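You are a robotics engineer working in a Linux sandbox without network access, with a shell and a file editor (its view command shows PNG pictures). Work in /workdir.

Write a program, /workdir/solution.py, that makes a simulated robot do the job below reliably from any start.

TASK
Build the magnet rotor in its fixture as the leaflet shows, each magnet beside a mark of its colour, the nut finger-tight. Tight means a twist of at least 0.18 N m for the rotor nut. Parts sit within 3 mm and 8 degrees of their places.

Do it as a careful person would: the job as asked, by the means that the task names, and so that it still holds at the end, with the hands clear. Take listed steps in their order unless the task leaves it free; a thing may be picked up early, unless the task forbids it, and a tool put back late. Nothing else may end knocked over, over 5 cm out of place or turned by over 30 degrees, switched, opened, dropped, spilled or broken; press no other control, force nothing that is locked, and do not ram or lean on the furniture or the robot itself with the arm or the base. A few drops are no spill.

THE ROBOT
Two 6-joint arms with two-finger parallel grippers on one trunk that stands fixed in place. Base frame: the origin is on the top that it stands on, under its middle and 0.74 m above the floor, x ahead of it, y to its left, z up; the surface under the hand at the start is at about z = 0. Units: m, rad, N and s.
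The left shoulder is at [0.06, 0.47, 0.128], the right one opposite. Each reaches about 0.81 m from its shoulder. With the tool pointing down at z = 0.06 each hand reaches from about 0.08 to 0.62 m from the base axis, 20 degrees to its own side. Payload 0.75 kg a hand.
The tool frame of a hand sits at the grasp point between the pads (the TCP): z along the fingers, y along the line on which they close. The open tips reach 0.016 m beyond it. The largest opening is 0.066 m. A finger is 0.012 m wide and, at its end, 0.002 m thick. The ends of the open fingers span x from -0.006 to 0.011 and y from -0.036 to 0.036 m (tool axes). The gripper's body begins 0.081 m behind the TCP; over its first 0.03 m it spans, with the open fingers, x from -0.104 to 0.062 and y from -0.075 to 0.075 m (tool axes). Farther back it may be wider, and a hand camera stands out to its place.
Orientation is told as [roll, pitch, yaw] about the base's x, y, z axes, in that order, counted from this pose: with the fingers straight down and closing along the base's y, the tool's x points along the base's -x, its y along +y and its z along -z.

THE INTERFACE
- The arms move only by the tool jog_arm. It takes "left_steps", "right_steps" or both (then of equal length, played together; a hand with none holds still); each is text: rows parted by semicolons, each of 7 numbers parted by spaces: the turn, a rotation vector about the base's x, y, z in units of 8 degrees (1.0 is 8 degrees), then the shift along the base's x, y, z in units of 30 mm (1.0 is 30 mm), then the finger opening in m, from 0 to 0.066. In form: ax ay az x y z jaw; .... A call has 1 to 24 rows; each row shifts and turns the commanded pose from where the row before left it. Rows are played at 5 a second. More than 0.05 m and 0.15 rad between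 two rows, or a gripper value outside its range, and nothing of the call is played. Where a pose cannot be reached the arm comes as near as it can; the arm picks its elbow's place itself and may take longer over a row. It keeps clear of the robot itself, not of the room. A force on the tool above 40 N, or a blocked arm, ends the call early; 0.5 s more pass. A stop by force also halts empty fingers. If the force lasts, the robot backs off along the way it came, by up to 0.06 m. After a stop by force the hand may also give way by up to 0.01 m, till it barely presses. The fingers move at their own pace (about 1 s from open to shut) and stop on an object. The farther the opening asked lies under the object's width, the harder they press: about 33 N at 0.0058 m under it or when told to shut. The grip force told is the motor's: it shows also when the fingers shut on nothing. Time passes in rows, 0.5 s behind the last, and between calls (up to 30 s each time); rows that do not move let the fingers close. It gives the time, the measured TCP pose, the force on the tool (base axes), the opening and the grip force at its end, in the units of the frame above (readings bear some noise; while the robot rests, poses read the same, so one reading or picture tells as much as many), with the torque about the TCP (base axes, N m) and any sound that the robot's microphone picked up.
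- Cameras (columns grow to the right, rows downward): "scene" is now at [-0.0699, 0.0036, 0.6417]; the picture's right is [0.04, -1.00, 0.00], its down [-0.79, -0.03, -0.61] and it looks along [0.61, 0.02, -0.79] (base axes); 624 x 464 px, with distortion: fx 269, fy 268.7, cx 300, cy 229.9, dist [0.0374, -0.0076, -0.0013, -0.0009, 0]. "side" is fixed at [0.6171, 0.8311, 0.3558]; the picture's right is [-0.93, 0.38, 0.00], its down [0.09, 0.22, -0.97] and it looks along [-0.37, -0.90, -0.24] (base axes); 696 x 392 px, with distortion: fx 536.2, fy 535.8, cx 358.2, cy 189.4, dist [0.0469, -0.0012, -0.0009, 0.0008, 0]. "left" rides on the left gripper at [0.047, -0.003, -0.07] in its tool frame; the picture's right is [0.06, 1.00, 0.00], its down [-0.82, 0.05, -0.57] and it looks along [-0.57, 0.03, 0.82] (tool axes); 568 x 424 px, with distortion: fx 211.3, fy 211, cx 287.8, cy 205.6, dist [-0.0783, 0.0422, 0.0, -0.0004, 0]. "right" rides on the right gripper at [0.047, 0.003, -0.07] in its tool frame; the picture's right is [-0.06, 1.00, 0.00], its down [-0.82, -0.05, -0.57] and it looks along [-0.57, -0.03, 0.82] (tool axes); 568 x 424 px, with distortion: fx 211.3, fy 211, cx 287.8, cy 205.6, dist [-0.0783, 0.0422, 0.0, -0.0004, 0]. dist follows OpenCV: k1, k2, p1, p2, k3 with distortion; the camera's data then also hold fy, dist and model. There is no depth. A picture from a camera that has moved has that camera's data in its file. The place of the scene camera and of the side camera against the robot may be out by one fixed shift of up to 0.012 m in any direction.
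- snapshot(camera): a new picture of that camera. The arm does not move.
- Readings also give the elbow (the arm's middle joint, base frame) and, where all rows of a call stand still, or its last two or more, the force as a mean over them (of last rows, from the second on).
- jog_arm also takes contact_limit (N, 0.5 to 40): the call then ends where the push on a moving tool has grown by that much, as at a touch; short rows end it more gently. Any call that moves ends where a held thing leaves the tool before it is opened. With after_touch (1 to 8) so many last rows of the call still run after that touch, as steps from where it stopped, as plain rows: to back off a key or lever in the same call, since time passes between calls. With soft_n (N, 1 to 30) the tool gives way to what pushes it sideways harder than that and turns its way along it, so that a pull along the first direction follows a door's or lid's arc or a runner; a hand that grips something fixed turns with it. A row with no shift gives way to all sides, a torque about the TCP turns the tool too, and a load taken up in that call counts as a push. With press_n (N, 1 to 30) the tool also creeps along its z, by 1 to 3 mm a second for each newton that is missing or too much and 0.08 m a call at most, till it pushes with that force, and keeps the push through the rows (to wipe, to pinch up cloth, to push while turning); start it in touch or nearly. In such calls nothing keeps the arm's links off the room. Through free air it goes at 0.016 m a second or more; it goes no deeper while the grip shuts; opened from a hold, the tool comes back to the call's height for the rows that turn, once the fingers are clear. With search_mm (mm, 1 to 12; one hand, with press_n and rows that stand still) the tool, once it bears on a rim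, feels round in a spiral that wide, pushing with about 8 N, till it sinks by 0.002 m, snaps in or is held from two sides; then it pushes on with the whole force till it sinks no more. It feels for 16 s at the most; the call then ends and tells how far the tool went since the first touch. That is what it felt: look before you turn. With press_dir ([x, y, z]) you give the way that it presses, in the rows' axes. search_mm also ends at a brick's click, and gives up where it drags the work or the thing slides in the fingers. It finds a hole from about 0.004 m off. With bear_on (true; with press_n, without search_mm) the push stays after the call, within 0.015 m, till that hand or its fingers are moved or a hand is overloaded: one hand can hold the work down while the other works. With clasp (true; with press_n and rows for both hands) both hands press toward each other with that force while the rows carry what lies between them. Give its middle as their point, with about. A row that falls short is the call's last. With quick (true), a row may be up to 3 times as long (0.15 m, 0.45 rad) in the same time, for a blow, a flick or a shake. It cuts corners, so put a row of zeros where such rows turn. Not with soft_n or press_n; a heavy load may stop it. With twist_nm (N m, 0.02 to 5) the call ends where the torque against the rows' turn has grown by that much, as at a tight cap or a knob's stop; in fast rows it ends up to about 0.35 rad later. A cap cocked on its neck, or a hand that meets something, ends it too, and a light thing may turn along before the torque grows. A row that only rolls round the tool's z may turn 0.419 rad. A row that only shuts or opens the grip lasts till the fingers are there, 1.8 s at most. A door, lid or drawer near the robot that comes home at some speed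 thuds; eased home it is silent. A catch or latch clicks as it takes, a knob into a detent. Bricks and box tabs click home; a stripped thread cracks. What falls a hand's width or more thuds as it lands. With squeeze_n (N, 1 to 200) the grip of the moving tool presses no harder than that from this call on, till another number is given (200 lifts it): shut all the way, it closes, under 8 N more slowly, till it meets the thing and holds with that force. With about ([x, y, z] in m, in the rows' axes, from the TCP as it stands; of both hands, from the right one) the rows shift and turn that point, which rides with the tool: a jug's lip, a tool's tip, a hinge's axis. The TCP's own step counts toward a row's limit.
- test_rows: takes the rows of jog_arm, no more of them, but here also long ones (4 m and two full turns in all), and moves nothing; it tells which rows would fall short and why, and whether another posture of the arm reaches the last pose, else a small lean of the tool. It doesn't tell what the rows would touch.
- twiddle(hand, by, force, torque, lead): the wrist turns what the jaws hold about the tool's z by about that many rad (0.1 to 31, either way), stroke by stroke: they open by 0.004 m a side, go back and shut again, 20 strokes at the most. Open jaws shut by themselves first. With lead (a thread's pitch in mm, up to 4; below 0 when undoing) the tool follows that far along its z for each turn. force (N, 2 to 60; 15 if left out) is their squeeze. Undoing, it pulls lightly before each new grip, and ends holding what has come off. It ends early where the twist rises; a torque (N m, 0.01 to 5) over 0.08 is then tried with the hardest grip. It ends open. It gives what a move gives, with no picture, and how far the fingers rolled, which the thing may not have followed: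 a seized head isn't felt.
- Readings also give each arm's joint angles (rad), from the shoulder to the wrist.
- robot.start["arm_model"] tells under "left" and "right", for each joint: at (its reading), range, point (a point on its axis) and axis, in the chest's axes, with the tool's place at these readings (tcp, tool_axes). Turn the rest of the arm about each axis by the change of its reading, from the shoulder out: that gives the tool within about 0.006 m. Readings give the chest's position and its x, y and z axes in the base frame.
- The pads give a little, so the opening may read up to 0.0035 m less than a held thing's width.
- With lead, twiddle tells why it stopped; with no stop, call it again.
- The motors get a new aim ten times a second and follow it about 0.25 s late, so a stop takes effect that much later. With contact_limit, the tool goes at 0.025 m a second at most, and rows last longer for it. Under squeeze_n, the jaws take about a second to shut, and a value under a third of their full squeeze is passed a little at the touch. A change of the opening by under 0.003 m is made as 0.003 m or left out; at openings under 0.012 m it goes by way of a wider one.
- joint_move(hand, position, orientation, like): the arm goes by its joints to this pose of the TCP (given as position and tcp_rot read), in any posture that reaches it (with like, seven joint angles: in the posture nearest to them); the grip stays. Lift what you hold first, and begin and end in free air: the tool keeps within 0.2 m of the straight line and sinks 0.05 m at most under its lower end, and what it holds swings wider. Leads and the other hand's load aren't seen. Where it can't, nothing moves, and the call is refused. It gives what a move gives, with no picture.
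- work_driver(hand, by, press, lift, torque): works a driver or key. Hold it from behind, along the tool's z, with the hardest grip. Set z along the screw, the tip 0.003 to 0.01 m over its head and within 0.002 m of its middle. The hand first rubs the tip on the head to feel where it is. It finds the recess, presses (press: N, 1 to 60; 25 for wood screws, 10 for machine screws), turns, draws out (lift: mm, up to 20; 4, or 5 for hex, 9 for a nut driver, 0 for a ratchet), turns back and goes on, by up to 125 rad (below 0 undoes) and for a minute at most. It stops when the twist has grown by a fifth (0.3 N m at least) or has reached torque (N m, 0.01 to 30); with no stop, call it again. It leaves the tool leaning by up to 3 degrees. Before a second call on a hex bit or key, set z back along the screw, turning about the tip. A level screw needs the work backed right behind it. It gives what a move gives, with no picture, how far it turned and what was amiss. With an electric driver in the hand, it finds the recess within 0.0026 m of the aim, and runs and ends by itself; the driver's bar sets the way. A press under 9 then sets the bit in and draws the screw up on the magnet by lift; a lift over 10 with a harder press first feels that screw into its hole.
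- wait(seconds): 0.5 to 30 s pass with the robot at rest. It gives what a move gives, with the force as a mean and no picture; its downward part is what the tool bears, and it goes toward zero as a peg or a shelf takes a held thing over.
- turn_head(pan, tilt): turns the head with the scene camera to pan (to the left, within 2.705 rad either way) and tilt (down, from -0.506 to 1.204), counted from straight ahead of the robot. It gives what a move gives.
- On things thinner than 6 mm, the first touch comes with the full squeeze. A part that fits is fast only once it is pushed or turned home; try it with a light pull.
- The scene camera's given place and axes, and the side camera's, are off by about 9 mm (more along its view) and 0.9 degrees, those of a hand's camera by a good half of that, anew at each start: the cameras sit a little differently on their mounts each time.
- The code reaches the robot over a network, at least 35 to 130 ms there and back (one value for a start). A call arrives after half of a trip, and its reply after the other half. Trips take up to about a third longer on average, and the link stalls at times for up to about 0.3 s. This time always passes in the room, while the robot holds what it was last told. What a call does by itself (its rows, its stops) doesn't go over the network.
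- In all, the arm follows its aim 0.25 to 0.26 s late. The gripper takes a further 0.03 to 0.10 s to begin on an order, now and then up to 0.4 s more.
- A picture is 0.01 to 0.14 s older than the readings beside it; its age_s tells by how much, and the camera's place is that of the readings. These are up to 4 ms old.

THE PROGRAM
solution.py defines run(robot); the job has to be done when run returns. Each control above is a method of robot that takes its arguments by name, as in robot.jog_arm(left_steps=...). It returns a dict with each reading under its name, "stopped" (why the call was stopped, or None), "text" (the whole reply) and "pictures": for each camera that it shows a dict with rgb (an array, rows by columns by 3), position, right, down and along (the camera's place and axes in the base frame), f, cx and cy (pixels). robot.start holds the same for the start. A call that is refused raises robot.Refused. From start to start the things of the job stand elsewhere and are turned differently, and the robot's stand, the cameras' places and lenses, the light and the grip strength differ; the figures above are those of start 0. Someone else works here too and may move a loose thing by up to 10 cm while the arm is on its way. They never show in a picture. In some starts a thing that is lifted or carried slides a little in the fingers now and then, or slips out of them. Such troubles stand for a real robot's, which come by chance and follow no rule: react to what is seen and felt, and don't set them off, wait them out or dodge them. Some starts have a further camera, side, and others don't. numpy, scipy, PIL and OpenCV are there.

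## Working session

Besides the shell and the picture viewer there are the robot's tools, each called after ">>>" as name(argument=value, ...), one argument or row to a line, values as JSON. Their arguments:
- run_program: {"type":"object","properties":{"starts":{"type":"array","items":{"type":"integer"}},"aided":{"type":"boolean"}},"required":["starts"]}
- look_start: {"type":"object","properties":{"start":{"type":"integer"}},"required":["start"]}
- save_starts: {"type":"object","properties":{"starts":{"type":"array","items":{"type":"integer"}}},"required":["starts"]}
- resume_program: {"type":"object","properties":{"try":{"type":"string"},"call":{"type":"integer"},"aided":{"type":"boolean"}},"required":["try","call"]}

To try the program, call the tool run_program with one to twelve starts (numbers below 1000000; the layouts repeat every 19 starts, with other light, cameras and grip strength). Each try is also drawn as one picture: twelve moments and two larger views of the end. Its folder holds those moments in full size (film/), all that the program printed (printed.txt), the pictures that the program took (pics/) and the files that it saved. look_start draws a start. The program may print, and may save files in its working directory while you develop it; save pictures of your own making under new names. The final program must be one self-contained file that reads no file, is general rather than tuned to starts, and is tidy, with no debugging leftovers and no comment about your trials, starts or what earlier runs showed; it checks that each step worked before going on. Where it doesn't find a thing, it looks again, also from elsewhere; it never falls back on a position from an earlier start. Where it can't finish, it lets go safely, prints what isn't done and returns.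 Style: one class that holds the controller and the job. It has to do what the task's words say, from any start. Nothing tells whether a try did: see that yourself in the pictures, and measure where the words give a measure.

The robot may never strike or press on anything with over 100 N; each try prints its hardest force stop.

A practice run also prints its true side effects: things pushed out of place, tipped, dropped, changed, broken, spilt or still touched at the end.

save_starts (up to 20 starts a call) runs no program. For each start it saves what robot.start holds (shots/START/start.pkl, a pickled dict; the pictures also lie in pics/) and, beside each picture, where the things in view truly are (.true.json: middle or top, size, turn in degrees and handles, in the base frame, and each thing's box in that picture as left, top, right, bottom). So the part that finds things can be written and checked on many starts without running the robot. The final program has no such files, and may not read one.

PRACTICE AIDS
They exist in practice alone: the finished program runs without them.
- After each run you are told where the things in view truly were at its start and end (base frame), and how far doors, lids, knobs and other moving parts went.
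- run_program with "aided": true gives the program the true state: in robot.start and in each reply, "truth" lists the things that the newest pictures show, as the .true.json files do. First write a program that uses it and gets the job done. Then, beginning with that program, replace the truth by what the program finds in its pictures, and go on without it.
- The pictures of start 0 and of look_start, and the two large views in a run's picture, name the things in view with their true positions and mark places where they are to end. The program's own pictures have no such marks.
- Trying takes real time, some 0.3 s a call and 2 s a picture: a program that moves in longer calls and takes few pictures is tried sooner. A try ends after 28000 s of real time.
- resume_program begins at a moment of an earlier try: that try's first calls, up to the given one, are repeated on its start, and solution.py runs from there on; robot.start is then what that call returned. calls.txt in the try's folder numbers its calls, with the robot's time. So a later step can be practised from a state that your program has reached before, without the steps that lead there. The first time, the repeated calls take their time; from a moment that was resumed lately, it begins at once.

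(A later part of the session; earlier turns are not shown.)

```bash
cd /workdir && cat -n src/e_job.py | sed -n 1,400p
```

```text
     1	
     2	    def sight(self, arm, model, guess, span, cover=(), level=0.0, **options):
     3	        """The pose of a thing that stands near a guess, or None where it does not show.
     4	
     5	        Where it is known to stand upright at some level, the sighting also corrects the arm's errors."""
     6	        self.view = hide(self.look(arm), *cover)
     7	        seen, quality = locate(self.view, model, guess, span)
     8	        if level is None:
     9	            return seen if quality > 0.5 and seen[2, 2] > np.cos(25 * DEG) else None
    10	        if quality < 0.5 or seen[2, 2] < np.cos(9 * DEG) or abs(seen[2, 3] - level) > 0.02:
    11	            return None
    12	        return self.learn_errors(arm, self.view, seen, level, **options)
    13	
    14	    # ------------------------------------------------------------ knowing the table
    15	    # Places are kept as the scene camera gives them; each arm has its own shift against that.
    16	
    17	    def shift(self, arm):
    18	        return self.fixture_pose(arm)[:3, 3] - self.places["fixture"]
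    19	
    20	    def overviews(self):
    21	        """Pictures of the whole table: from the head at several angles, then from the hands."""
    22	        for arm in self.arms:
    23	            self.park(arm)
    24	        for pan, tilt in ((0.0, 1.1), (0.4, 1.0), (-0.4, 1.0)):
    25	            self.note(self.robot.turn_head(pan=pan, tilt=tilt))
    26	            yield to_view(self.robot.snapshot(camera="scene")["pictures"]["scene"])
    27	        for arm in self.arms:
    28	            side = np.sign(arm.chain.points[1, 1])
    29	            self.glide(arm, tool_pose([0.18, side * 0.26, 0.26], -side * 0.9))
    30	            view = self.look(arm)
    31	            self.park(arm)
    32	            if "fixture" in self.places:
    33	                view.pose = pose(-self.shift(arm)) @ view.pose
    34	            yield view
    35	
    36	    def find_station(self):
    37	        for view in self.overviews():
    38	            self.leaflet = leaflet_distance(view)
    39	            found = [peaks(likeness(view, name) * (self.leaflet > 0), 1, least)
    40	                     for name, least in (("fixture", 0.62), ("tray", 0.25))]
    41	            if all(found):
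    42	                self.places["fixture"], self.places["tray"] = (best[0][0] for best in found)
    43	                for arm in self.arms:
    44	                    arm.errors[12:14] = self.places["fixture"][:2]
    45	                return
    46	        raise Trouble("the fixture and the magnet tray are not in sight")
    47	
    48	    def prospects(self, view, name, lost):
    49	        """The likeliest places of a part on the bench. A lost one may be whatever is not accounted for."""
    50	        if name in COLOURS:
    51	            tray = np.vstack([slab(-0.04, 0.04, 0.052, z) for z in (0.015, 0.05)]) + self.places["tray"]
    52	            homes = [drum(0.035, 0.05, 0.1) + self.places["fixture"]] + [tray] * bool(self.pockets[name])
    53	            scores = likeness(hide(view, *homes), name)
    54	        elif lost:
    55	            view = hide(view, *(block_points(*block) for block in self.blocks([name])))
    56	            scores = np.maximum(likeness(view, name), 0.7 * likeness(view, "anything"))
    57	        else:
    58	            scores = likeness(view, name)
    59	            for other, half in (("fixture", (0.04, 0.05)), ("tray", (0.045, 0.065)), ("stand", (0.02, 0.02))):
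    60	                if other in self.places:
    61	                    scores *= (np.abs(CELLS - self.places[other])[..., :2] > half).any(-1)
    62	        around = CELLS - self.places["fixture"]
    63	        scores = scores * (self.leaflet > 0) * (norm(around) < 0.5) * (around[..., 0] < 0.34)
    64	        for (x, y, _), radius in [((0, 0, 0), 0.06)] + [(arm.chain.points[1], 0.11) for arm in self.arms]:
    65	            scores[np.hypot(np.maximum(CELLS[..., 0] - x, 0), CELLS[..., 1] - y) < radius] = 0
    66	        for other, place in self.wrong:
    67	            scores[norm(CELLS - place) < 0.02 * (other == name)] *= 0.6
    68	        return peaks(scores, 3, 0.33)
    69	
    70	    def survey(self, wanted):
    71	        """Finds the loose parts anew, and goes on looking until the wanted one is among them or in the tray."""
    72	        names = [name for name in ("shaft", "core", "ring", "nut") if name not in self.mounted]
    73	        names += [wanted] * (wanted in COLOURS)
    74	        for view in self.overviews():
    75	            sought = names + ["stand"] * ("stand" not in self.places)
    76	            options = [self.prospects(view, name, name == wanted and self.mishaps) + [(None, 0.0)] for name in sought]
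    77	            apart = (choice for choice in product(*options)
    78	                     if all(a is None or b is None or norm(a - b) > 0.033 for (a, _), (b, _) in combinations(choice, 2)))
    79	            for name, (place, _) in zip(sought, max(apart, key=lambda choice: sum(score for _, score in choice))):
    80	                self.places.pop(name, None)
    81	                if place is not None:
    82	                    self.places[name] = place
    83	            if wanted in self.places or self.pockets.get(wanted):
    84	                return
    85	        self.wrong = []
    86	        if wanted in COLOURS:
    87	            self.pockets[wanted] = tray_pockets(wanted)
    88	        raise Trouble(f"the {wanted} is not in sight")
    89	
    90	    def blocks(self, skip):
    91	        """The things on the table as upright blocks: x, y, half length, half width, rounding and top."""
    92	        shapes = {"fixture": [(0, 0, 0.05, 0.06, 0.001, 0.012), (0, 0, 0, 0, 0.026, BOSS_TOP)],
    93	                  "tray": [(0, 0, 0.048, 0.066, 0.004, 0.007)],
    94	                  "stand": [(0, 0, 0.03, 0.03, 0.005, 0.007), (0, 0, 0, 0, 0.024, STAND_TOP)]}
    95	        shapes.update({name: [(0, 0, 0, 0, item.radius + 0.005, item.height)] for name, item in PARTS.items()})
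    96	        for colour in COLOURS:
    97	            shapes["tray"] += [(x, y, 0.005, 0.011, 0.003, TRAY_TOP + POCKET) for x, y, _ in tray_pockets(colour)]
    98	            shapes["tray"] += [(x, y, 0.005, 0.009, 0.003, 0.047) for x, y, _ in self.pockets[colour]]
    99	        shapes["rotor"] = [(0, 0, 0, 0, norm(solid[0, :2]), PARTS[name].seat + solid[:, 2].max())
   100	                           for name in set(self.mounted) - set(skip) for solid in PARTS[name].solids]
   101	        places = {**self.places, "rotor": self.places["fixture"]}
   102	        return np.array([np.r_[places[name], 0, 0, 0] + shape for name in places.keys() - skip for shape in shapes[name]])
   103	
   104	    def clearance(self, arm, points, skip=()):
   105	        body = [(0, 0, 0, 0, 0.045, 0.09), (-0.015, 0, 0, 0, 0.02, 0.7)]
   106	        body += [(*other.chain.points[1, :2], 0, 0, 0.085, 0.2) for other in self.arms]
   107	        blocks = np.vstack([body, self.blocks(skip) + np.r_[self.shift(arm), 0, 0, 0]])
   108	        beside = norm(np.maximum(np.abs(points[:, None, :2] - blocks[:, :2]) - blocks[:, 2:4], 0)) - blocks[:, 4]
   109	        leaning_back = points - self.shift(arm) - points[:, 2:] * X * np.tan(LEAFLET_LEAN)
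   110	        return min(np.maximum(beside, points[:, 2:] - blocks[:, 5]).min(),
   111	                   np.maximum(self.leaflet[cell_of(leaning_back)], points[:, 2] - 0.28).min())
   112	
   113	    # ------------------------------------------------------------ getting about
   114	
   115	    def comfort(self, arm, tools, opening, skip=()):
   116	        """How good some poses of a hand are: None if out of reach, else mostly their clearance."""
   117	        joints = [solve(arm.chain, tool) for tool in tools]
   118	        if not all(within_reach(arm.chain, angles) for angles in joints):
   119	            return None
   120	        if tools[0][2, 2] > -0.8 and min(angles[4] for angles in joints) < 0.35:  # a straight wrist flips over
   121	            return None
   122	        room = self.clearance(arm, np.vstack([apply(tool, hand_points(opening)) for tool in tools]), skip)
   123	        stretch = max(0.0, 1.0 - min(angles[2] for angles in joints))
   124	        refusals = sum(norm(gap(tools[0], barred) * [1, 1, 0, 0.2, 0.2, 0.2]) < 0.04 for barred in arm.barred)
   125	        return room, min(4 * room - 0.018, room, 0.02) - 0.001 * abs(joints[0][5]) - 0.025 * stretch - 0.1 * refusals
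   126	
   127	    def travel(self, arm, goal, skip=()):
   128	        """Goes up to the goal's height at least, over to it by a way that is clear, and down."""
   129	        start = self.tool(arm)
   130	        if start[2, 3] < goal[2, 3] - 0.005:
   131	            self.rise(arm, goal[2, 3])
   132	            start = self.tool(arm)
   133	        points = hand_points(arm.jaw)
   134	        if arm.load:
   135	            points = np.vstack([points, *(apply(arm.held, solid) for solid in PARTS[arm.load].solids)])
   136	        over = at_height(goal, self.highest(arm, goal, start[2, 3]))
   137	        aside = pose([0.2, 0.5 * arm.chain.points[1, 1], max(start[2, 3], goal[2, 3])])
   138	        back = (start[:3, 3] - goal[:3, 3]) * [1, 1, 0]
   139	        ways = [[pose(0.08 * back / norm(back)) @ over] * int(norm(back) > 0.12)]
   140	        ways += [[pose(0.06 * bearing(angle * DEG)) @ over] for angle in range(0, 360, 60)]
   141	        ways += [[pose(aside[:3, 3], frame[:3, :3]) for frame in (start, goal)] + way for way in ways]
   142	        best, room = [], -1.0
   143	        for way in ways:
   144	            track = [arm.joints + arm.errors[:6]]
   145	            if all(within_reach(arm.chain, solve(arm.chain, frame)) for frame in way):
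   146	                for frame in way + [over]:
   147	                    track += list(self.track(arm, track[-1], frame, 0.012)[1:])
   148	                rooms = [self.clearance(arm, apply(forward(arm.chain, joints)[0], points), skip) for joints in track]
   149	                enough = min(0.012, rooms[0], rooms[-1]) - 0.002
   150	                if min(rooms) > room:
   151	                    best, room = way, min(rooms)
   152	                if room >= enough:
   153	                    break
   154	        for frame in best:
   155	            self.glide(arm, frame)
   156	        self.glide(arm, over, pace=0.02)
   157	        if over[2, 3] > goal[2, 3] + 0.005:
   158	            self.glide(arm, goal, pace=0.02)
   159	
   160	    def highest(self, arm, frame, height):
   161	        """The greatest height up to a given one at which a pose is within reach."""
   162	        while height > frame[2, 3] and not within_reach(arm.chain, solve(arm.chain, at_height(frame, height))):
   163	            height -= 0.004
   164	        return max(height, frame[2, 3])
   165	
   166	    def rise(self, arm, height, pace=0.015, **options):
   167	        tool = self.tool(arm)
   168	        self.glide(arm, at_height(tool, self.highest(arm, tool, height)), pace, **options)
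   169	
   170	    def park(self, arm):
   171	        goal = tool_pose([0.24, 0.9 * arm.chain.points[1, 1], 0.25], 0.0)
   172	        if norm(gap(self.tool(arm), goal)[:3]) > 0.03:
   173	            if self.leaflet is None or "fixture" not in self.places:
   174	                self.glide(arm, goal)
   175	            else:
   176	                self.travel(arm, at_height(goal, 0.19))
   177	                self.glide(arm, goal)
   178	
   179	    def hover(self, arm, tool):
   180	        return at_height(tool, self.highest(arm, tool, HOVER))
   181	
   182	    def vantage(self, arm, tool):
   183	        """Where to look from at what lies under a pose of the tool. After each mishap it is a little elsewhere."""
   184	        spot = self.hover(arm, pose(0.025 * bearing(2.4 * self.mishaps)) @ tool)
   185	        usable = self.mishaps and (self.comfort(arm, [spot], OPEN) or [0])[0] > 0.008
   186	        return spot if usable else self.hover(arm, tool)
   187	
   188	    def take_turn(self, arm):
   189	        """Sends the other arm out of the way. An arm's first turn starts with a far and a near look at the fixture."""
   190	        self.park(self.arms[arm is self.arms[0]])
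   191	        if arm.knows_fixture:
   192	            return
   193	        arm.jaw = OPEN
   194	        toward = heading(self.places["fixture"] - arm.chain.points[1])
   195	        for height, yaw, least, span in ((HOVER, 0.5 * toward, 0.015, 70), (0.13, 0.0, 0.0, 15)):
   196	            spots = (tool_pose(self.fixture_pose(arm)[:3, 3] - back * bearing(toward) + height * Z, yaw)
   197	                     for back in np.arange(least, 0.3, 0.01))
   198	            spot = next(spot for spot in spots if within_reach(arm.chain, solve(arm.chain, pose(0.02 * Z) @ spot)))
   199	            if not arm.knows_fixture or self.clearance(arm, apply(spot, hand_points(OPEN))) > 0.01:
   200	                self.travel(arm, spot if arm.knows_fixture else self.vantage(arm, spot))
   201	                self.sight_fixture(arm, span)
   202	                arm.knows_fixture = True
   203	
   204	    def load_solids(self, arm):
   205	        return [apply(self.tool(arm) @ arm.held, solid) for solid in PARTS[arm.load].solids] if arm.load else []
   206	
   207	    def sight_fixture(self, arm, span=25, spared=()):
   208	        for span in (span, span + 25):
   209	            seen = self.sight(arm, partial(rotor_edges, built=self.mounted, spared=spared), self.fixture_pose(arm), span,
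   210	                              self.load_solids(arm), known=IN_PLACE)
   211	            if seen is not None:
   212	                return seen
   213	        raise Trouble(f"the {arm.side} hand does not see the fixture")
   214	
   215	    # ------------------------------------------------------------ planning
   216	
   217	    def seat_of(self, arm, name, slot):
   218	        """Where a part belongs, as far as it is known without a new look."""
   219	        return self.fixture_pose(arm) @ pose(PARTS[name].seat * Z) @ in_slot(slot)
   220	
   221	    def carry_height(self, name):
   222	        """How high a part's foot is carried."""
   223	        return {"shaft": CARRY, "red": 0.110, "blue": 0.110}.get(name, 0.143)
   224	
   225	    def plan_mounting(self, arm, name, held, seat):
   226	        """The best way round for a held part on its seat, as merit and pose, or None."""
   227	        item, options = PARTS[name], []
   228	        for angle in item.turns:
   229	            turned = seat @ turn(angle * Z)
   230	            tools = [at_height(turned, height) @ inverse(held) for height in (item.seat + item.stop, self.carry_height(name))]
   231	            rating = self.comfort(arm, tools, item.width + 0.004, ("fixture", *PARTS))
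   232	            if rating and rating[0] > 0:
   233	                options.append((rating[1], turned))
   234	        return max(options, key=lambda option: option[0], default=None)
   235	
   236	    def plan_grips(self, arm, name, where, leans=(0.0,), skip=()):
   237	        """The ways in which an arm can take a part, as merit, room, and the part's pose in the hand."""
   238	        item, options = PARTS[name], []
   239	        for lean, yaw in product(leans, item.grips):
   240	            held = inverse(grip_pose(item, yaw, lean))
   241	            tool = where @ inverse(held)
   242	            rating = self.comfort(arm, [tool, at_height(tool, max(HOVER - 0.02, tool[2, 3]))], approach_opening(item.width),
   243	                                  (name, *skip))
   244	            if rating:
   245	                askew = {"shaft": abs(yaw), "nut": 2 * abs(np.sin(3 * yaw))}.get(name, 0.0)
   246	                options.append((rating[1] - 0.015 * abs(lean) - 0.004 * askew - 0.1 * abs(tool[2, 1]), rating[0], held))
   247	        return sorted(options, key=lambda option: -option[0])
   248	
   249	    def plan_direct(self, arm, name, where, slot, skip=()):
   250	        """The best grip with which an arm can both take a part and mount it, as merit and pose, or None."""
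   251	        options, seat = [], self.seat_of(arm, name, slot)
   252	        for merit, room, held in self.plan_grips(arm, name, where, skip=skip):
   253	            key_in_view = name != "shaft" or held[0, 0] < -0.7
   254	            mounting = room > 0.002 and key_in_view and self.plan_mounting(arm, name, held, seat)
   255	            if mounting:
   256	                options.append((merit + mounting[0], held))
   257	            if len(PARTS[name].turns) > 2:
   258	                break
   259	        return max(options, key=lambda option: option[0], default=None)
   260	
   261	    def plan_pick(self, name, frame, slot, arms, skip=()):
   262	        """The arm and the grip for a part at some pose, and whether that arm can go on to mount it."""
   263	        wheres = [(arm, pose(self.shift(arm)) @ frame) for arm in arms]
   264	        direct = [(plan, arm) for arm, where in wheres for plan in [self.plan_direct(arm, name, where, slot, skip)] if plan]
   265	        if direct:
   266	            (_, held), arm = max(direct, key=lambda option: option[0][0])
   267	            return arm, held, True
   268	        others = [(option, arm) for arm, where in wheres
   269	                  for option in self.plan_grips(arm, name, where, (0.0, 0.3, -0.3, 0.55, -0.55), skip)[:1]]
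   270	        if not others:
   271	            self.wrong.append((name, self.places.pop(name, frame[:3, 3])))
   272	            raise Trouble(f"the {name} is out of reach")
   273	        (_, _, held), arm = max(others, key=lambda option: option[0][0])
   274	        return arm, held, False
   275	
   276	    def plan_rescue(self, arm, name, ends):
   277	        """How to take a lying part, of which any of some ends may become the top: whether that grip can stand it up,
   278	        the part's pose, and the grip. None if there is no grip."""
   279	        options = []
   280	        for where, grip in product(ends, FALLS[name].grips):
   281	            held = fallen_grip(name, where, *grip)
   282	            tools = [pose(height * Z) @ where @ inverse(held) for height in (0.003, 0.06, 0.11)]
   283	            rating = self.comfort(arm, tools, grip_width(name, held) + 0.012, (name,))
   284	            if rating and rating[0] > (0.004 if can_stand(held) else -0.005) and rating[1] > -0.07:
   285	                options.append((rating[1] + can_stand(held) - 0.02 * norm(grip[2:]), can_stand(held), where, grip))
   286	        return max(options, key=lambda option: option[0])[1:] if options else None
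   287	
   288	    def plan_spot(self, arm, slot):
   289	        """A free spot for the held part, if possible one where an arm can take it to mount it, or to stand it up."""
   290	        name, now, rest = arm.load, self.tool(arm) @ arm.held, resting(arm.load, arm.held)
   291	        middle, radius = self.places["fixture"], norm(apply(rest, np.vstack(PARTS[name].solids))[:, :2]).max()
   292	        spots = [np.array([x, y, 0.0]) for x in np.arange(0.06, 0.46, 0.02) for y in np.arange(-0.36, 0.37, 0.02)]
   293	        rooms = [self.clearance(arm, (spot + self.shift(arm))[None] + 0.003 * Z, (name,)) - radius for spot in spots]
   294	        spans = [max(norm((spot - other.chain.points[1])[:2]) for other in (arm, self.nearest_arm())) for spot in spots]
   295	        order = np.argsort([-min(room, 0.05) + 0.1 * norm(spot - middle) + 0.5 * max(span - 0.49, 0)
   296	                            for spot, room, span in zip(spots, rooms, spans)])
   297	
   298	        def handy(where):
   299	            if rest[2, 2] < 0.5:
   300	                plan = self.plan_rescue(arm, name, [where])
   301	                return plan and plan[0]
   302	            return any(self.plan_direct(other, name, pose(self.shift(other) - self.shift(arm)) @ where, slot)
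   303	                       for other in self.arms)
   304	
   305	        usable = []
   306	        for spot in (spots[index] for index in order if rooms[index] > 0.015 and spans[index] < 0.55):
   307	            for yaw in np.radians(sorted(range(-150, 181, 30), key=abs)):
   308	                where = pose(spot + self.shift(arm)) @ turn((heading(now[:3, 0]) + yaw) * Z) @ rest
   309	                tools = [pose(height * Z) @ where @ inverse(arm.held) for height in (0.0, CARRY)]
   310	                rating = self.comfort(arm, tools, approach_opening(grip_width(name, arm.held)), (name,))
   311	                if rating and rating[0] > 0.008 and rating[1] > -0.05:
   312	                    usable.append(where)
   313	                    if handy(where):
   314	                        return where
   315	        if not usable:
   316	            raise Trouble(f"there is no free spot for the {name}")
   317	        return usable[0]
   318	
   319	    def nearest_arm(self):
   320	        return min(self.arms, key=lambda arm: norm(arm.chain.points[1] - self.places["fixture"]))
   321	
   322	    # ------------------------------------------------------------ handling
   323	
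   324	    def find_key(self, arm, where):
   325	        """Looks at the standing shaft from several sides. Returns its pose and whether its key showed."""
   326	        tools = [tool_pose(where[:3, 3] + 0.095 * Z, yaw) for yaw in np.radians(np.arange(0, 360, 30))]
   327	        tools = [tool for tool in tools if (self.comfort(arm, [tool], OPEN, ("shaft",)) or [0])[0] > 0.008]
   328	        tools.sort(key=lambda tool: solve(arm.chain, tool)[5] * -np.sign(arm.joints[5] + 1e-9))
   329	        self.settle(arm, pose(where[:3, 3] + 0.095 * Z, self.tool(arm)[:3, :3]), np.eye(4), 0.004, 0.02)
   330	        sightings = []
   331	        for tool in tools:
   332	            self.glide(arm, pose(where[:3, 3] + 0.095 * Z, tool[:3, :3]))
   333	            seen = self.sight(arm, shaft_edges, pose(where[:3, 3]), 10, level=where[2, 3], doubts=PARTS["shaft"].doubts)
   334	            if seen is None:
   335	                raise Trouble("the shaft is no longer where it was")
   336	            where = pose(seen[:3, 3])
   337	            sightings.append((self.view, where @ swing(Z, seen[:3, 2])))
   338	        angle, shown = key_turn(sightings)
   339	        return where @ turn(angle * Z), shown
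   340	
   341	    def sight_part(self, arm, name, guess, level):
   342	        """The pose of a part that stands on the table near a guess, turned as the part is, or None."""
   343	        span = 40
   344	        if name in COLOURS:
   345	            view = self.look(arm)
   346	            fits = [locate(view, PARTS[name].edges, guess @ turn(angle * Z), span) for angle in np.radians(range(0, 180, 20))]
   347	            guess, span = fits[np.argmax([quality + 0.1 * (index == 0) for index, (_, quality) in enumerate(fits)])][0], 4
   348	        if name == "core":
   349	            view = self.look(arm)
   350	            guess = slide(view, core_rims, guess, span)
   351	            guess, span = fit(view, core_rims, guess, [0.015] * 3 + [0.03, 0.03, 1e-4], (6, 4, 2))[0], 4
   352	            guess = guess @ turn(best_turn([(view, guess)], core_edges, 120 * DEG)[0] * Z)
   353	        seen = self.sight_standing(arm, name, guess, span, level)
   354	        if seen is not None and name == "core":
   355	            seen = max((seen @ turn(third * 120 * DEG * Z) for third in range(3)),
   356	                       key=lambda frame: support(self.view, frame, keyway_edges))
   357	        return seen
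   358	
   359	    def sight_standing(self, arm, name, guess, span, level):
   360	        """A loose part's pose near a guess, or None. At a known level it is made upright and moved along the line
   361	        of sight to that level."""
   362	        item, magnet = PARTS[name], name in COLOURS
   363	        model = partial(item.edges, covered=POCKET) if magnet and level else item.edges
   364	        seen = self.sight(arm, model, guess, span, level=None if magnet else level, doubts=item.doubts)
   365	        if seen is None or (magnet and not shows_magnet(self.view, seen, name)):
   366	            return None
   367	        if name == "nut":
   368	            seen = seen @ turn(hexagon_turn(self.view, seen) * Z)
   369	        if level is None:
   370	            return seen
   371	        top = apply(seen, (COLLAR_TOP if name == "shaft" else item.height) * Z)
   372	        ray, rise = top - self.view.pose[:3, 3], top[2] - seen[2, 3]
   373	        if name not in ("core", "shaft"):
   374	            top = top + ray * (level + rise - top[2]) / ray[2]
   375	        return pose(top - rise * Z) @ turn(heading((guess if name in ("shaft", "ring") else seen)[:3, 0]) * Z)
   376	
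   377	    def level_under(self, arm, name, where):
   378	        """The height at which a loose part stands, or None where a fall may have left it propped on something."""
   379	        room = self.clearance(arm, at_height(where, 0.003)[None, :3, 3], (name,)) - PARTS[name].radius
   380	        return None if self.mishaps and room < 0.012 and name in ("core", "ring", "nut") else 0.0
   381	
   382	    def pick_loose(self, name, slot):
   383	        """Takes a part from the table, or only stands it up. Returns the arm if that can mount the part."""
   384	        for _ in range(3):
   385	            place, yaw = self.places[name], self.yaws.get(name, 0.0)
   386	            arm, held, _ = self.plan_pick(name, pose(place) @ turn(yaw * Z), slot, self.arms)
   387	            self.take_turn(arm)
   388	            guess = pose(place + self.shift(arm)) @ turn(yaw * Z)
   389	            arm.jaw, level = OPEN, self.level_under(arm, name, guess)
   390	            self.wrong.append((name, self.places.pop(name)))  # until it shows there
   391	            self.travel(arm, self.vantage(arm, guess @ inverse(held)))
   392	            where, fallen = self.sight_part(arm, name, guess, level), None
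   393	            if name in COLOURS or (name in FALLS and where is None) or (name == "nut" and self.mishaps):
   394	                plates = [block_points(*block) + self.shift(arm) for block in self.blocks([name])] * (name == "nut")
   395	                fallen = find_fallen(hide(self.view, *plates), name, guess[:3, 3])
   396	            if where is None and fallen is None:
   397	                raise Trouble(f"the {name} is not where it seemed to be")
   398	            self.wrong.pop()
   399	            if fallen is not None:
   400	                self.rescue(arm, name, fallen, slot)
```

```bash
cd /workdir && cat -n src/e_job.py | sed -n 400,800p
```

```text
   400	                self.rescue(arm, name, fallen, slot)
   401	                return None
   402	            self.remember(arm, name, where)
   403	            if norm(self.places[name] - place) < 0.025 and (slot is None or abs(wrap(self.yaws[name] - yaw, np.pi)) < 0.3):
   404	                break
   405	        where, sure = self.find_key(arm, where) if name == "shaft" else (where, True)
   406	        _, held, direct = self.plan_pick(name, pose(-self.shift(arm)) @ where, slot, [arm])
   407	        inverted = name == "core" and self.mishaps and not shows_marks(self.view, where)
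   408	        tipping = self.plan_grips(arm, name, where, [FALLS[name].lean]) if inverted else []
   409	        held = tipping[0][2] if tipping else held
   410	        del self.places[name]
   411	        where = self.close_in(arm, name, where, held, level)
   412	        if where is None:
   413	            raise Trouble(f"the {name} is no longer where it was")
   414	        self.grasp(arm, name, where, held)
   415	        self.lift(arm)
   416	        if tipping:  # it is laid on its side, and stood up from there
   417	            arm.held = end_for_end(name, arm.held)
   418	        return arm if direct and sure and not inverted else None
   419	
   420	    def pick_magnet(self, colour, slot):
   421	        """Takes the next magnet of a colour from the tray. Returns the arm if that can mount the magnet."""
   422	        pockets = self.pockets[colour]
   423	        arm, held, direct = self.plan_pick(colour, pose(self.places["tray"] + pockets[0]), slot, self.arms, ("tray",))
   424	        self.take_turn(arm)
   425	        tray = pose(self.places["tray"] + self.shift(arm))
   426	        arm.jaw = OPEN
   427	        self.travel(arm, self.vantage(arm, tray @ pose(pockets[0]) @ inverse(held)))
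   428	        tray = self.sight(arm, tray_edges, tray, 30, doubts=(0.002, 0.7 * DEG))
   429	        if tray is None:
   430	            raise Trouble("the magnet tray does not show")
   431	        self.places["tray"] = tray[:3, 3] * [1, 1, 0] - self.shift(arm)
   432	        where = self.close_in(arm, colour, at_height(upright(tray) @ pose(pockets[0]), TRAY_TOP), held, TRAY_TOP)
   433	        if where is not None:
   434	            self.grasp(arm, colour, where, held)
   435	            self.lift(arm)
   436	            self.rise(arm, CARRY + 0.045)  # from lower down it might drop back in
   437	        pockets.pop(0)
   438	        if where is None:
   439	            raise Trouble(f"a pocket for the {colour} magnets is empty")
   440	        return arm if direct else None
   441	
   442	    def rescue(self, arm, name, where, slot):
   443	        """Stands a fallen part up again. Where it lies badly for that, it is first laid down elsewhere."""
   444	        either_end = name != "shaft"
   445	        for _ in range(4):
   446	            plan = self.plan_rescue(arm, name, [where] + [end_for_end(name, where)] * either_end)
   447	            if plan is None:
   448	                break
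   449	            raising, where, grip = plan
   450	            held = fallen_grip(name, where, *grip)
   451	            arm.jaw = min(grip_width(name, held) + 0.012, OPEN)
   452	            self.travel(arm, self.hover(arm, where @ inverse(held)))
   453	            for above in (0.06, 0.04):
   454	                self.settle(arm, pose(above * Z) @ where, held, pace=0.02)
   455	                self.view = self.look(arm)
   456	                where, quality = refind_fallen(self.view, name, where)
   457	                if quality < 0.4:
   458	                    raise Trouble(f"the fallen {name} is no longer where it was")
   459	                held = fallen_grip(name, where, *grip)
   460	            if name == "core" and raising and not shows_marks(self.view, where):
   461	                where, either_end = end_for_end(name, where), False
   462	                continue
   463	            if name in COLOURS:  # the fingers may meet the table sooner than the picture says
   464	                self.sink(arm, where, held, 0.012, 0.004)
   465	                where = pose(self.sink(arm, where, held)[2] * Z) @ where
   466	            self.grasp(arm, name, where, held)
   467	            self.lift(arm)
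   468	            if name in COLOURS and raising:  # one that has toppled again is set down at another slant
   469	                arm.held = arm.held @ turn(3 * DEG * wrap(self.raisings, 3) * X)
   470	                self.raisings += 1
   471	            where = self.put_down(arm, slot)
   472	            if raising:
   473	                return
   474	        self.wrong.append((name, where[:3, 3] * [1, 1, 0] - self.shift(arm)))
   475	        raise Trouble(f"the fallen {name} cannot be stood up")
   476	
   477	    def remember(self, arm, name, where):
   478	        self.places[name], self.yaws[name] = where[:3, 3] * [1, 1, 0] - self.shift(arm), heading(where[:3, 0])
   479	
   480	    def close_in(self, arm, name, where, held, level):
   481	        """Brings the open fingers just over a standing part by sight. Returns its pose, or None if it is gone."""
   482	        item = PARTS[name]
   483	        above = 0.004 if name == "shaft" else item.height - item.tips + 0.006
   484	        if name != "shaft":
   485	            self.travel(arm, self.hover(arm, where @ inverse(held)))
   486	        arm.jaw = approach_opening(item.width)
   487	        self.settle(arm, pose((above + 0.01) * Z) @ where, held, pace=0.02)
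   488	        where = self.sight_standing(arm, name, where, 10, level)
   489	        if where is None:
   490	            return None
   491	        self.glide(arm, pose(above * Z) @ where @ inverse(held), pace=0.003)
   492	        return self.sight_standing(arm, name, where, 10, level)
   493	
   494	    def grasp(self, arm, name, where, held):
   495	        """Sinks the open fingers around a part and shuts them on it."""
   496	        self.sink(arm, where, held, 0.008, 0.004)
   497	        if self.sink(arm, where, held)[2] < 0.004:
   498	            self.grip(arm, 0.0)
   499	        if not -0.004 < arm.width - grip_width(name, held) < 0.005 or arm.width < 0.002:
   500	            raise Trouble(f"the fingers did not close on the {name}")
   501	        arm.load, arm.held = name, inverse(self.tool(arm)) @ where
   502	        arm.held[1, 3] = held[1, 3]
   503	
   504	    def lift(self, arm):
   505	        self.glide(arm, pose(0.025 * Z) @ self.tool(arm), pace=0.005)
   506	        self.check_load(arm, True)
   507	
   508	    def check_load(self, arm, fresh=False):
   509	        """Checks that the part is still held, and sees how it sits in the fingers now."""
   510	        name, item = arm.load, PARTS[arm.load]
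   511	        view, tool = self.look(arm), self.tool(arm)
   512	        if arm.width < max(grip_width(name, arm.held) - 0.005, 0.002):
   513	            arm.load = None
   514	            raise Trouble(f"the {name} has slipped out of the fingers")
   515	        if arm.held[2, 2] > -0.8:  # taken lying
   516	            return
   517	        before = tool @ arm.held
   518	        if name in COLOURS:
   519	            doubt = np.array([0.001, 0.0004, 0.002, 0.01, 0.05, 0.01])
   520	            seen, quality = slid_magnet(view, before, name)
   521	            seen, outline = fit(view, item.edges, seen, doubt, (2, 1.5))
   522	            change = np.abs(gap(np.eye(4), inverse(before) @ seen))
   523	            slight = not fresh and (change < [0.0007, 0.0005, 0.0022, 0.04, 0.05, 0.04]).all()
   524	            if slight or outline < fit(view, item.edges, before, 0.2 * doubt, (2, 1.5))[1] - 0.2:
   525	                seen = before
   526	        else:
   527	            seen, quality = slid_part(view, tool, arm.held, name)
   528	        if quality < 0.5:
   529	            return
   530	        if name == "shaft":
   531	            angle, shown = key_turn([(view, seen)])
   532	            seen = seen @ turn(angle * Z * (shown and abs(wrap(angle)) > 9 * DEG))
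   533	        arm.held = inverse(tool) @ seen
   534	
   535	    def let_go(self, arm):
   536	        tool = self.tool(arm)
   537	        self.ease(arm)
   538	        self.grip(arm, release_opening(arm.width))
   539	        arm.load = None
   540	        self.glide(arm, pose(0.012 * Z) @ tool, pace=0.004, free=False)
   541	        self.glide(arm, at_height(tool, self.highest(arm, tool, max(HOVER, tool[2, 3] + 0.012))), pace=0.015)
   542	
   543	    def put_down(self, arm, slot):
   544	        """Sets the held part down on a free spot. Returns its pose there."""
   545	        where = self.plan_spot(arm, slot)
   546	        self.travel(arm, pose(CARRY * Z) @ where @ inverse(arm.held))
   547	        self.check_load(arm)
   548	        self.settle(arm, pose(0.02 * Z) @ where, arm.held, 0.003, 0.015)
   549	        self.check_load(arm)
   550	        self.glide(arm, pose(0.009 * Z) @ where @ inverse(arm.held), pace=0.003)
   551	        self.sink(arm, where, arm.held, -0.018, gain=0.2)
   552	        where = at_height(self.tool(arm) @ arm.held, where[2, 3])
   553	        self.remember(arm, arm.load, upright(where))
   554	        self.let_go(arm)
   555	        self.post = None
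   556	        return where
   557	
   558	    def sight_seat(self, arm, name, slot):
   559	        if slot is None:
   560	            return self.sight_fixture(arm) @ pose(PARTS[name].seat * Z)
   561	        return self.sight_core(arm) @ in_slot(slot)
   562	
   563	    def sight_core(self, arm):
   564	        """The mounted core's pose."""
   565	        level = PARTS["core"].seat
   566	        cover = self.load_solids(arm) + [apply(self.fixture_pose(arm), drum(0.0085, 0.098, 0.13))]
   567	        for span in (20, 45):
   568	            seen = self.sight(arm, partial(core_edges, filled=self.slots), self.fixture_pose(arm) @ pose(level * Z),
   569	                              span, cover, level, known=ON_AXIS)
   570	            if seen is not None:
   571	                return seen
   572	        raise Trouble("the core does not show on the shaft")
   573	
   574	    def mount(self, arm, slot):
   575	        """Carries the held part to the rotor and fits it."""
   576	        name, item = arm.load, PARTS[arm.load]
   577	        rough = self.seat_of(arm, name, slot)
   578	        plan = self.plan_mounting(arm, name, arm.held, rough)
   579	        if plan is None:
   580	            raise Trouble(f"the {name} cannot be mounted as it is held")
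   581	        way_round, seat = inverse(rough) @ plan[1], plan[1]
   582	        self.travel(arm, at_height(seat, self.carry_height(name)) @ inverse(arm.held))
   583	        self.post = arm, seat @ inverse(arm.held)
   584	        if name == "shaft":
   585	            self.check_load(arm)
   586	        for attempt in range(8):
   587	            self.settle(arm, pose((item.mouth + 0.013) * Z) @ seat, arm.held)
   588	            for last in (False, True):
   589	                self.check_load(arm)
   590	                seat = self.sight_seat(arm, name, slot) @ way_round
   591	                if not last:
   592	                    self.glide(arm, pose((item.mouth + 0.008) * Z) @ seat @ inverse(arm.held), pace=0.003)
   593	            miss = self.sink(arm, seat, arm.held, item.mouth + 0.002)
   594	            if norm(miss[:2]) > item.aim * (1 + 0.15 * attempt):
   595	                continue
   596	            rolls = np.radians([6, 12, 18] if len(item.turns) == 1 else [3])
   597	            miss = self.sink(arm, seat, arm.held, max(item.mouth - 0.006, item.stop), rolls=rolls)
   598	            if miss[2] < item.mouth - 0.004:
   599	                miss = self.sink(arm, seat, arm.held, item.stop, 0.004, 0.2, 8.0, rolls)
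   600	            if miss[2] < item.enough:
   601	                return
   602	            self.glide(arm, pose((item.mouth + 0.013 - miss[2]) * Z) @ self.tool(arm), pace=0.005, free=False)
   603	        raise Trouble(f"the {name} does not go in")
   604	
   605	    def roll_range(self, arm):
   606	        """How far back and how far on the hand can turn where it is, as clockwise angles of its last joint."""
   607	        ends = []
   608	        for step in (-0.1, 0.1):
   609	            joints = arm.joints + arm.errors[:6]
   610	            while True:
   611	                following = joints + step * arm.chain.sense * LAST_JOINT
   612	                points = apply(forward(arm.chain, following)[0], hand_points(0.04))
   613	                if abs(following[5]) > 2.85 or self.clearance(arm, points, PARTS) < 0.012:
   614	                    break
   615	                joints = following
   616	            ends.append(arm.chain.sense * (joints[5] - arm.errors[5]))
   617	        return ends
   618	
   619	    def tighten(self, arm):
   620	        """Runs the nut down in strokes, each with a new grip on its flats, until it takes the twist."""
   621	        item, flat = PARTS["nut"], 60 * DEG
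   622	        held = inverse(tool_pose((0.0035 + TIPS) * Z, 0.0))
   623	        first, last = self.roll_range(arm)
   624	        arm.load, heights = None, []
   625	        while len(heights) < 8 or heights[-1] < heights[-7] - 0.001:
   626	            self.ease(arm)
   627	            self.grip(arm, approach_opening(item.width))
   628	            self.roll(arm, -flat * np.floor((arm.chain.sense * arm.joints[5] - first) / flat + 0.1))
   629	            seen, height = self.sight_fitted(arm, "nut", None)
   630	            if seen is None:
   631	                raise Trouble("the nut does not show on the shaft")
   632	            heights.append(height)
   633	            askew, seated = wrap(gap(seen, self.tool(arm) @ held)[5], flat), height < HOME
   634	            if seated and abs(askew) > 7 * DEG:
   635	                self.roll(arm, askew)
   636	            nut = pose(seen[:3, 3]) @ turn(heading((self.tool(arm) @ held)[:3, 0]) * Z)
   637	            for _ in range(8):
   638	                miss = gap(self.tool(arm) @ held, nut)[:3]
   639	                if norm(miss * [1, 1, 0.6]) < 0.001:
   640	                    break
   641	                self.nudge(arm, held, np.r_[np.clip(0.6 * miss, -0.002, 0.002), 0, 0, 0])
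   642	            self.grip(arm, 0.0)
   643	            if arm.width > item.width - 0.004:
   644	                met = not self.roll(arm, last - arm.chain.sense * arm.joints[5], twist_nm=0.2)
   645	                if met and seated and self.twist_nut(arm) > TIGHT:
   646	                    self.tight = True
   647	                    self.centre_rotor(arm)
   648	                    return
   649	        raise Trouble("the nut does not run down")
   650	
   651	    def twist_nut(self, arm):
   652	        """Twists the nut hard, but not so hard that it forces the fingers apart. Returns a twist read twice."""
   653	        width, twists = arm.width, [0.0, 0.0]
   654	        while len(twists) < 20 and twists[-1] < 1.5 * TIGHT and arm.width < width + 0.0005:
   655	            self.roll(arm, 0.02)
   656	            twists.append(arm.twist)
   657	        return sorted(twists)[-2]
   658	
   659	    def centre_rotor(self, arm):
   660	        """Tightening has turned the rotor to the end of its key's play. This takes it back to the middle."""
   661	        start = arm.joints[5]
   662	        for _ in range(16):
   663	            if abs(arm.joints[5] - start) > KEY_PLAY or arm.twist < -0.15:
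   664	                return
   665	            self.roll(arm, -0.015)
   666	
   667	    # ------------------------------------------------------------ checking
   668	
   669	    def sight_fitted(self, arm, name, slot):
   670	        """The pose of a part on the rotor and its height over its seat, both None where it does not show there."""
   671	        if slot is None:
   672	            rotor = self.sight_fixture(arm, spared=[name])
   673	            seen = fit_on_shaft(self.view, rotor, name)
   674	            return seen, None if seen is None else (inverse(rotor) @ seen)[2, 3] - PARTS[name].seat
   675	        seat = self.sight_core(arm) @ in_slot(slot)
   676	        height = magnet_height(self.view, seat, name)
   677	        return None if height is None else seat @ pose(height * Z), height
   678	
   679	    def inspect(self, name, slot):
   680	        """Looks for a part from where a hand last brought it over the rotor, then from either side of that."""
   681	        arm, tool = self.post
   682	        self.take_turn(arm)
   683	        self.grip(arm, OPEN)
   684	        for aside in (0.0, 0.7, -0.7):
   685	            spot = self.hover(arm, tool @ turn(aside * Z))
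   686	            if aside and (self.comfort(arm, [spot], OPEN) or [0])[0] < 0.005:
   687	                continue
   688	            if norm(gap(self.tool(arm), spot) * [1, 1, 1, 0, 0, 0.1]) > 0.025:
   689	                self.travel(arm, spot)
   690	            seen, height = self.sight_fitted(arm, name, slot)
   691	            if seen is not None:
   692	                return seen, height
   693	        return None, None
   694	
   695	    def regrip(self, name, where):
   696	        """Takes hold again of a part that sits on the rotor."""
   697	        arm, item = self.post[0], PARTS[name]
   698	        held = min((inverse(grip_pose(item, yaw, 0.0)) for yaw in item.grips),
   699	                   key=lambda grip: norm(gap(self.post[1], where @ inverse(grip))[3:]))
   700	        self.grip(arm, release_opening(item.width))
   701	        self.settle(arm, pose(0.025 * Z) @ upright(where), held)
   702	        self.misled = True  # until the fingers bear the sighting out
   703	        self.grasp(arm, name, upright(where), held)
   704	        self.misled = False
   705	        return arm
   706	
   707	    # ------------------------------------------------------------ the job
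   708	
   709	    def fetch(self, name, slot):
   710	        """Gets a part into a hand that can mount it, by way of the table if need be."""
   711	        for _ in range(4):
   712	            if slot is None or (name not in self.places and (self.mishaps or not self.pockets[name])):
   713	                self.survey(name)
   714	            arm = self.pick_loose(name, slot) if name in self.places else self.pick_magnet(name, slot)
   715	            if arm:
   716	                return arm
   717	            for arm in self.arms:
   718	                if arm.load:
   719	                    self.put_down(arm, slot)
   720	        raise Trouble(f"the {name} cannot be held so that it can be mounted")
   721	
   722	    def free_hands(self, slot):
   723	        """Lifts the hands clear, and stands a part that is still held on the table."""
   724	        for arm in self.arms:
   725	            if not arm.jaw and not arm.load:
   726	                self.let_go(arm)
   727	            if self.tool(arm)[2, 3] < HOVER - 0.015 or arm.load or arm.adrift:
   728	                self.rise(arm, HOVER + 0.025, 0.008, free=False)
   729	            if arm.adrift:
   730	                self.renew_aim(arm)
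   731	            if arm.load:
   732	                self.put_down(arm, slot)
   733	
   734	    def advance(self, name, slot):
   735	        """Does what a part needs next, from wherever it is now. Returns True once it is seen to be home."""
   736	        self.free_hands(slot)
   737	        seen, height = self.inspect(name, slot) if self.post and not self.misled else (None, None)
   738	        self.misled = False
   739	        if seen is None:
   740	            arm = self.fetch(name, slot)
   741	            self.mount(arm, slot)
   742	        elif height < (HOME if slot is None else 0.008) and (self.tight or name != "nut"):
   743	            self.mounted.append(name)
   744	            self.slots += [slot] * (slot is not None)
   745	            self.post, self.mishaps, self.raisings = None, 0, 0
   746	            return True
   747	        else:
   748	            arm = self.regrip(name, seen)
   749	            if name != "nut":
   750	                raise Trouble(f"the {name} did not go home")
   751	        if name == "nut":
   752	            self.tighten(arm)
   753	        self.let_go(arm)
   754	        return False
   755	
   756	    def get_ready(self):
   757	        for arm in self.arms:
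   758	            self.park(arm)
   759	            self.calibrate_camera(arm)
   760	        self.find_station()
   761	        return True
   762	
   763	    def withdraw(self):
   764	        self.free_hands(None)
   765	        for arm in self.arms:
   766	            self.park(arm)
   767	        return True
   768	
   769	    def persist(self, tries, action, *arguments):
   770	        """Repeats an action until it reports success. Returns whether it did."""
   771	        for _ in range(tries):
   772	            try:
   773	                if action(*arguments):
   774	                    return True
   775	            except (Trouble, self.robot.Refused) as trouble:
   776	                print(f"Trouble: {trouble}")
   777	                self.mishaps += 1
   778	        return False
   779	
   780	    def build(self):
   781	        if self.persist(3, self.get_ready):
   782	            for name, slot in STEPS:
   783	                if not self.persist(16, self.advance, name, slot):
   784	                    break
   785	        if not self.persist(4, self.withdraw):
   786	            print("Not done: drawing the hands back.")
   787	        left = [name + " magnet" * (name in COLOURS) for name, _ in STEPS[len(self.mounted):]]
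   788	        print(f"Not done: fitting the {', '.join(left)}." if left else "The rotor is built and its nut is tight.")
   789	
   790	
   791	def run(robot):
   792	    RotorBuilder(robot).build()
```

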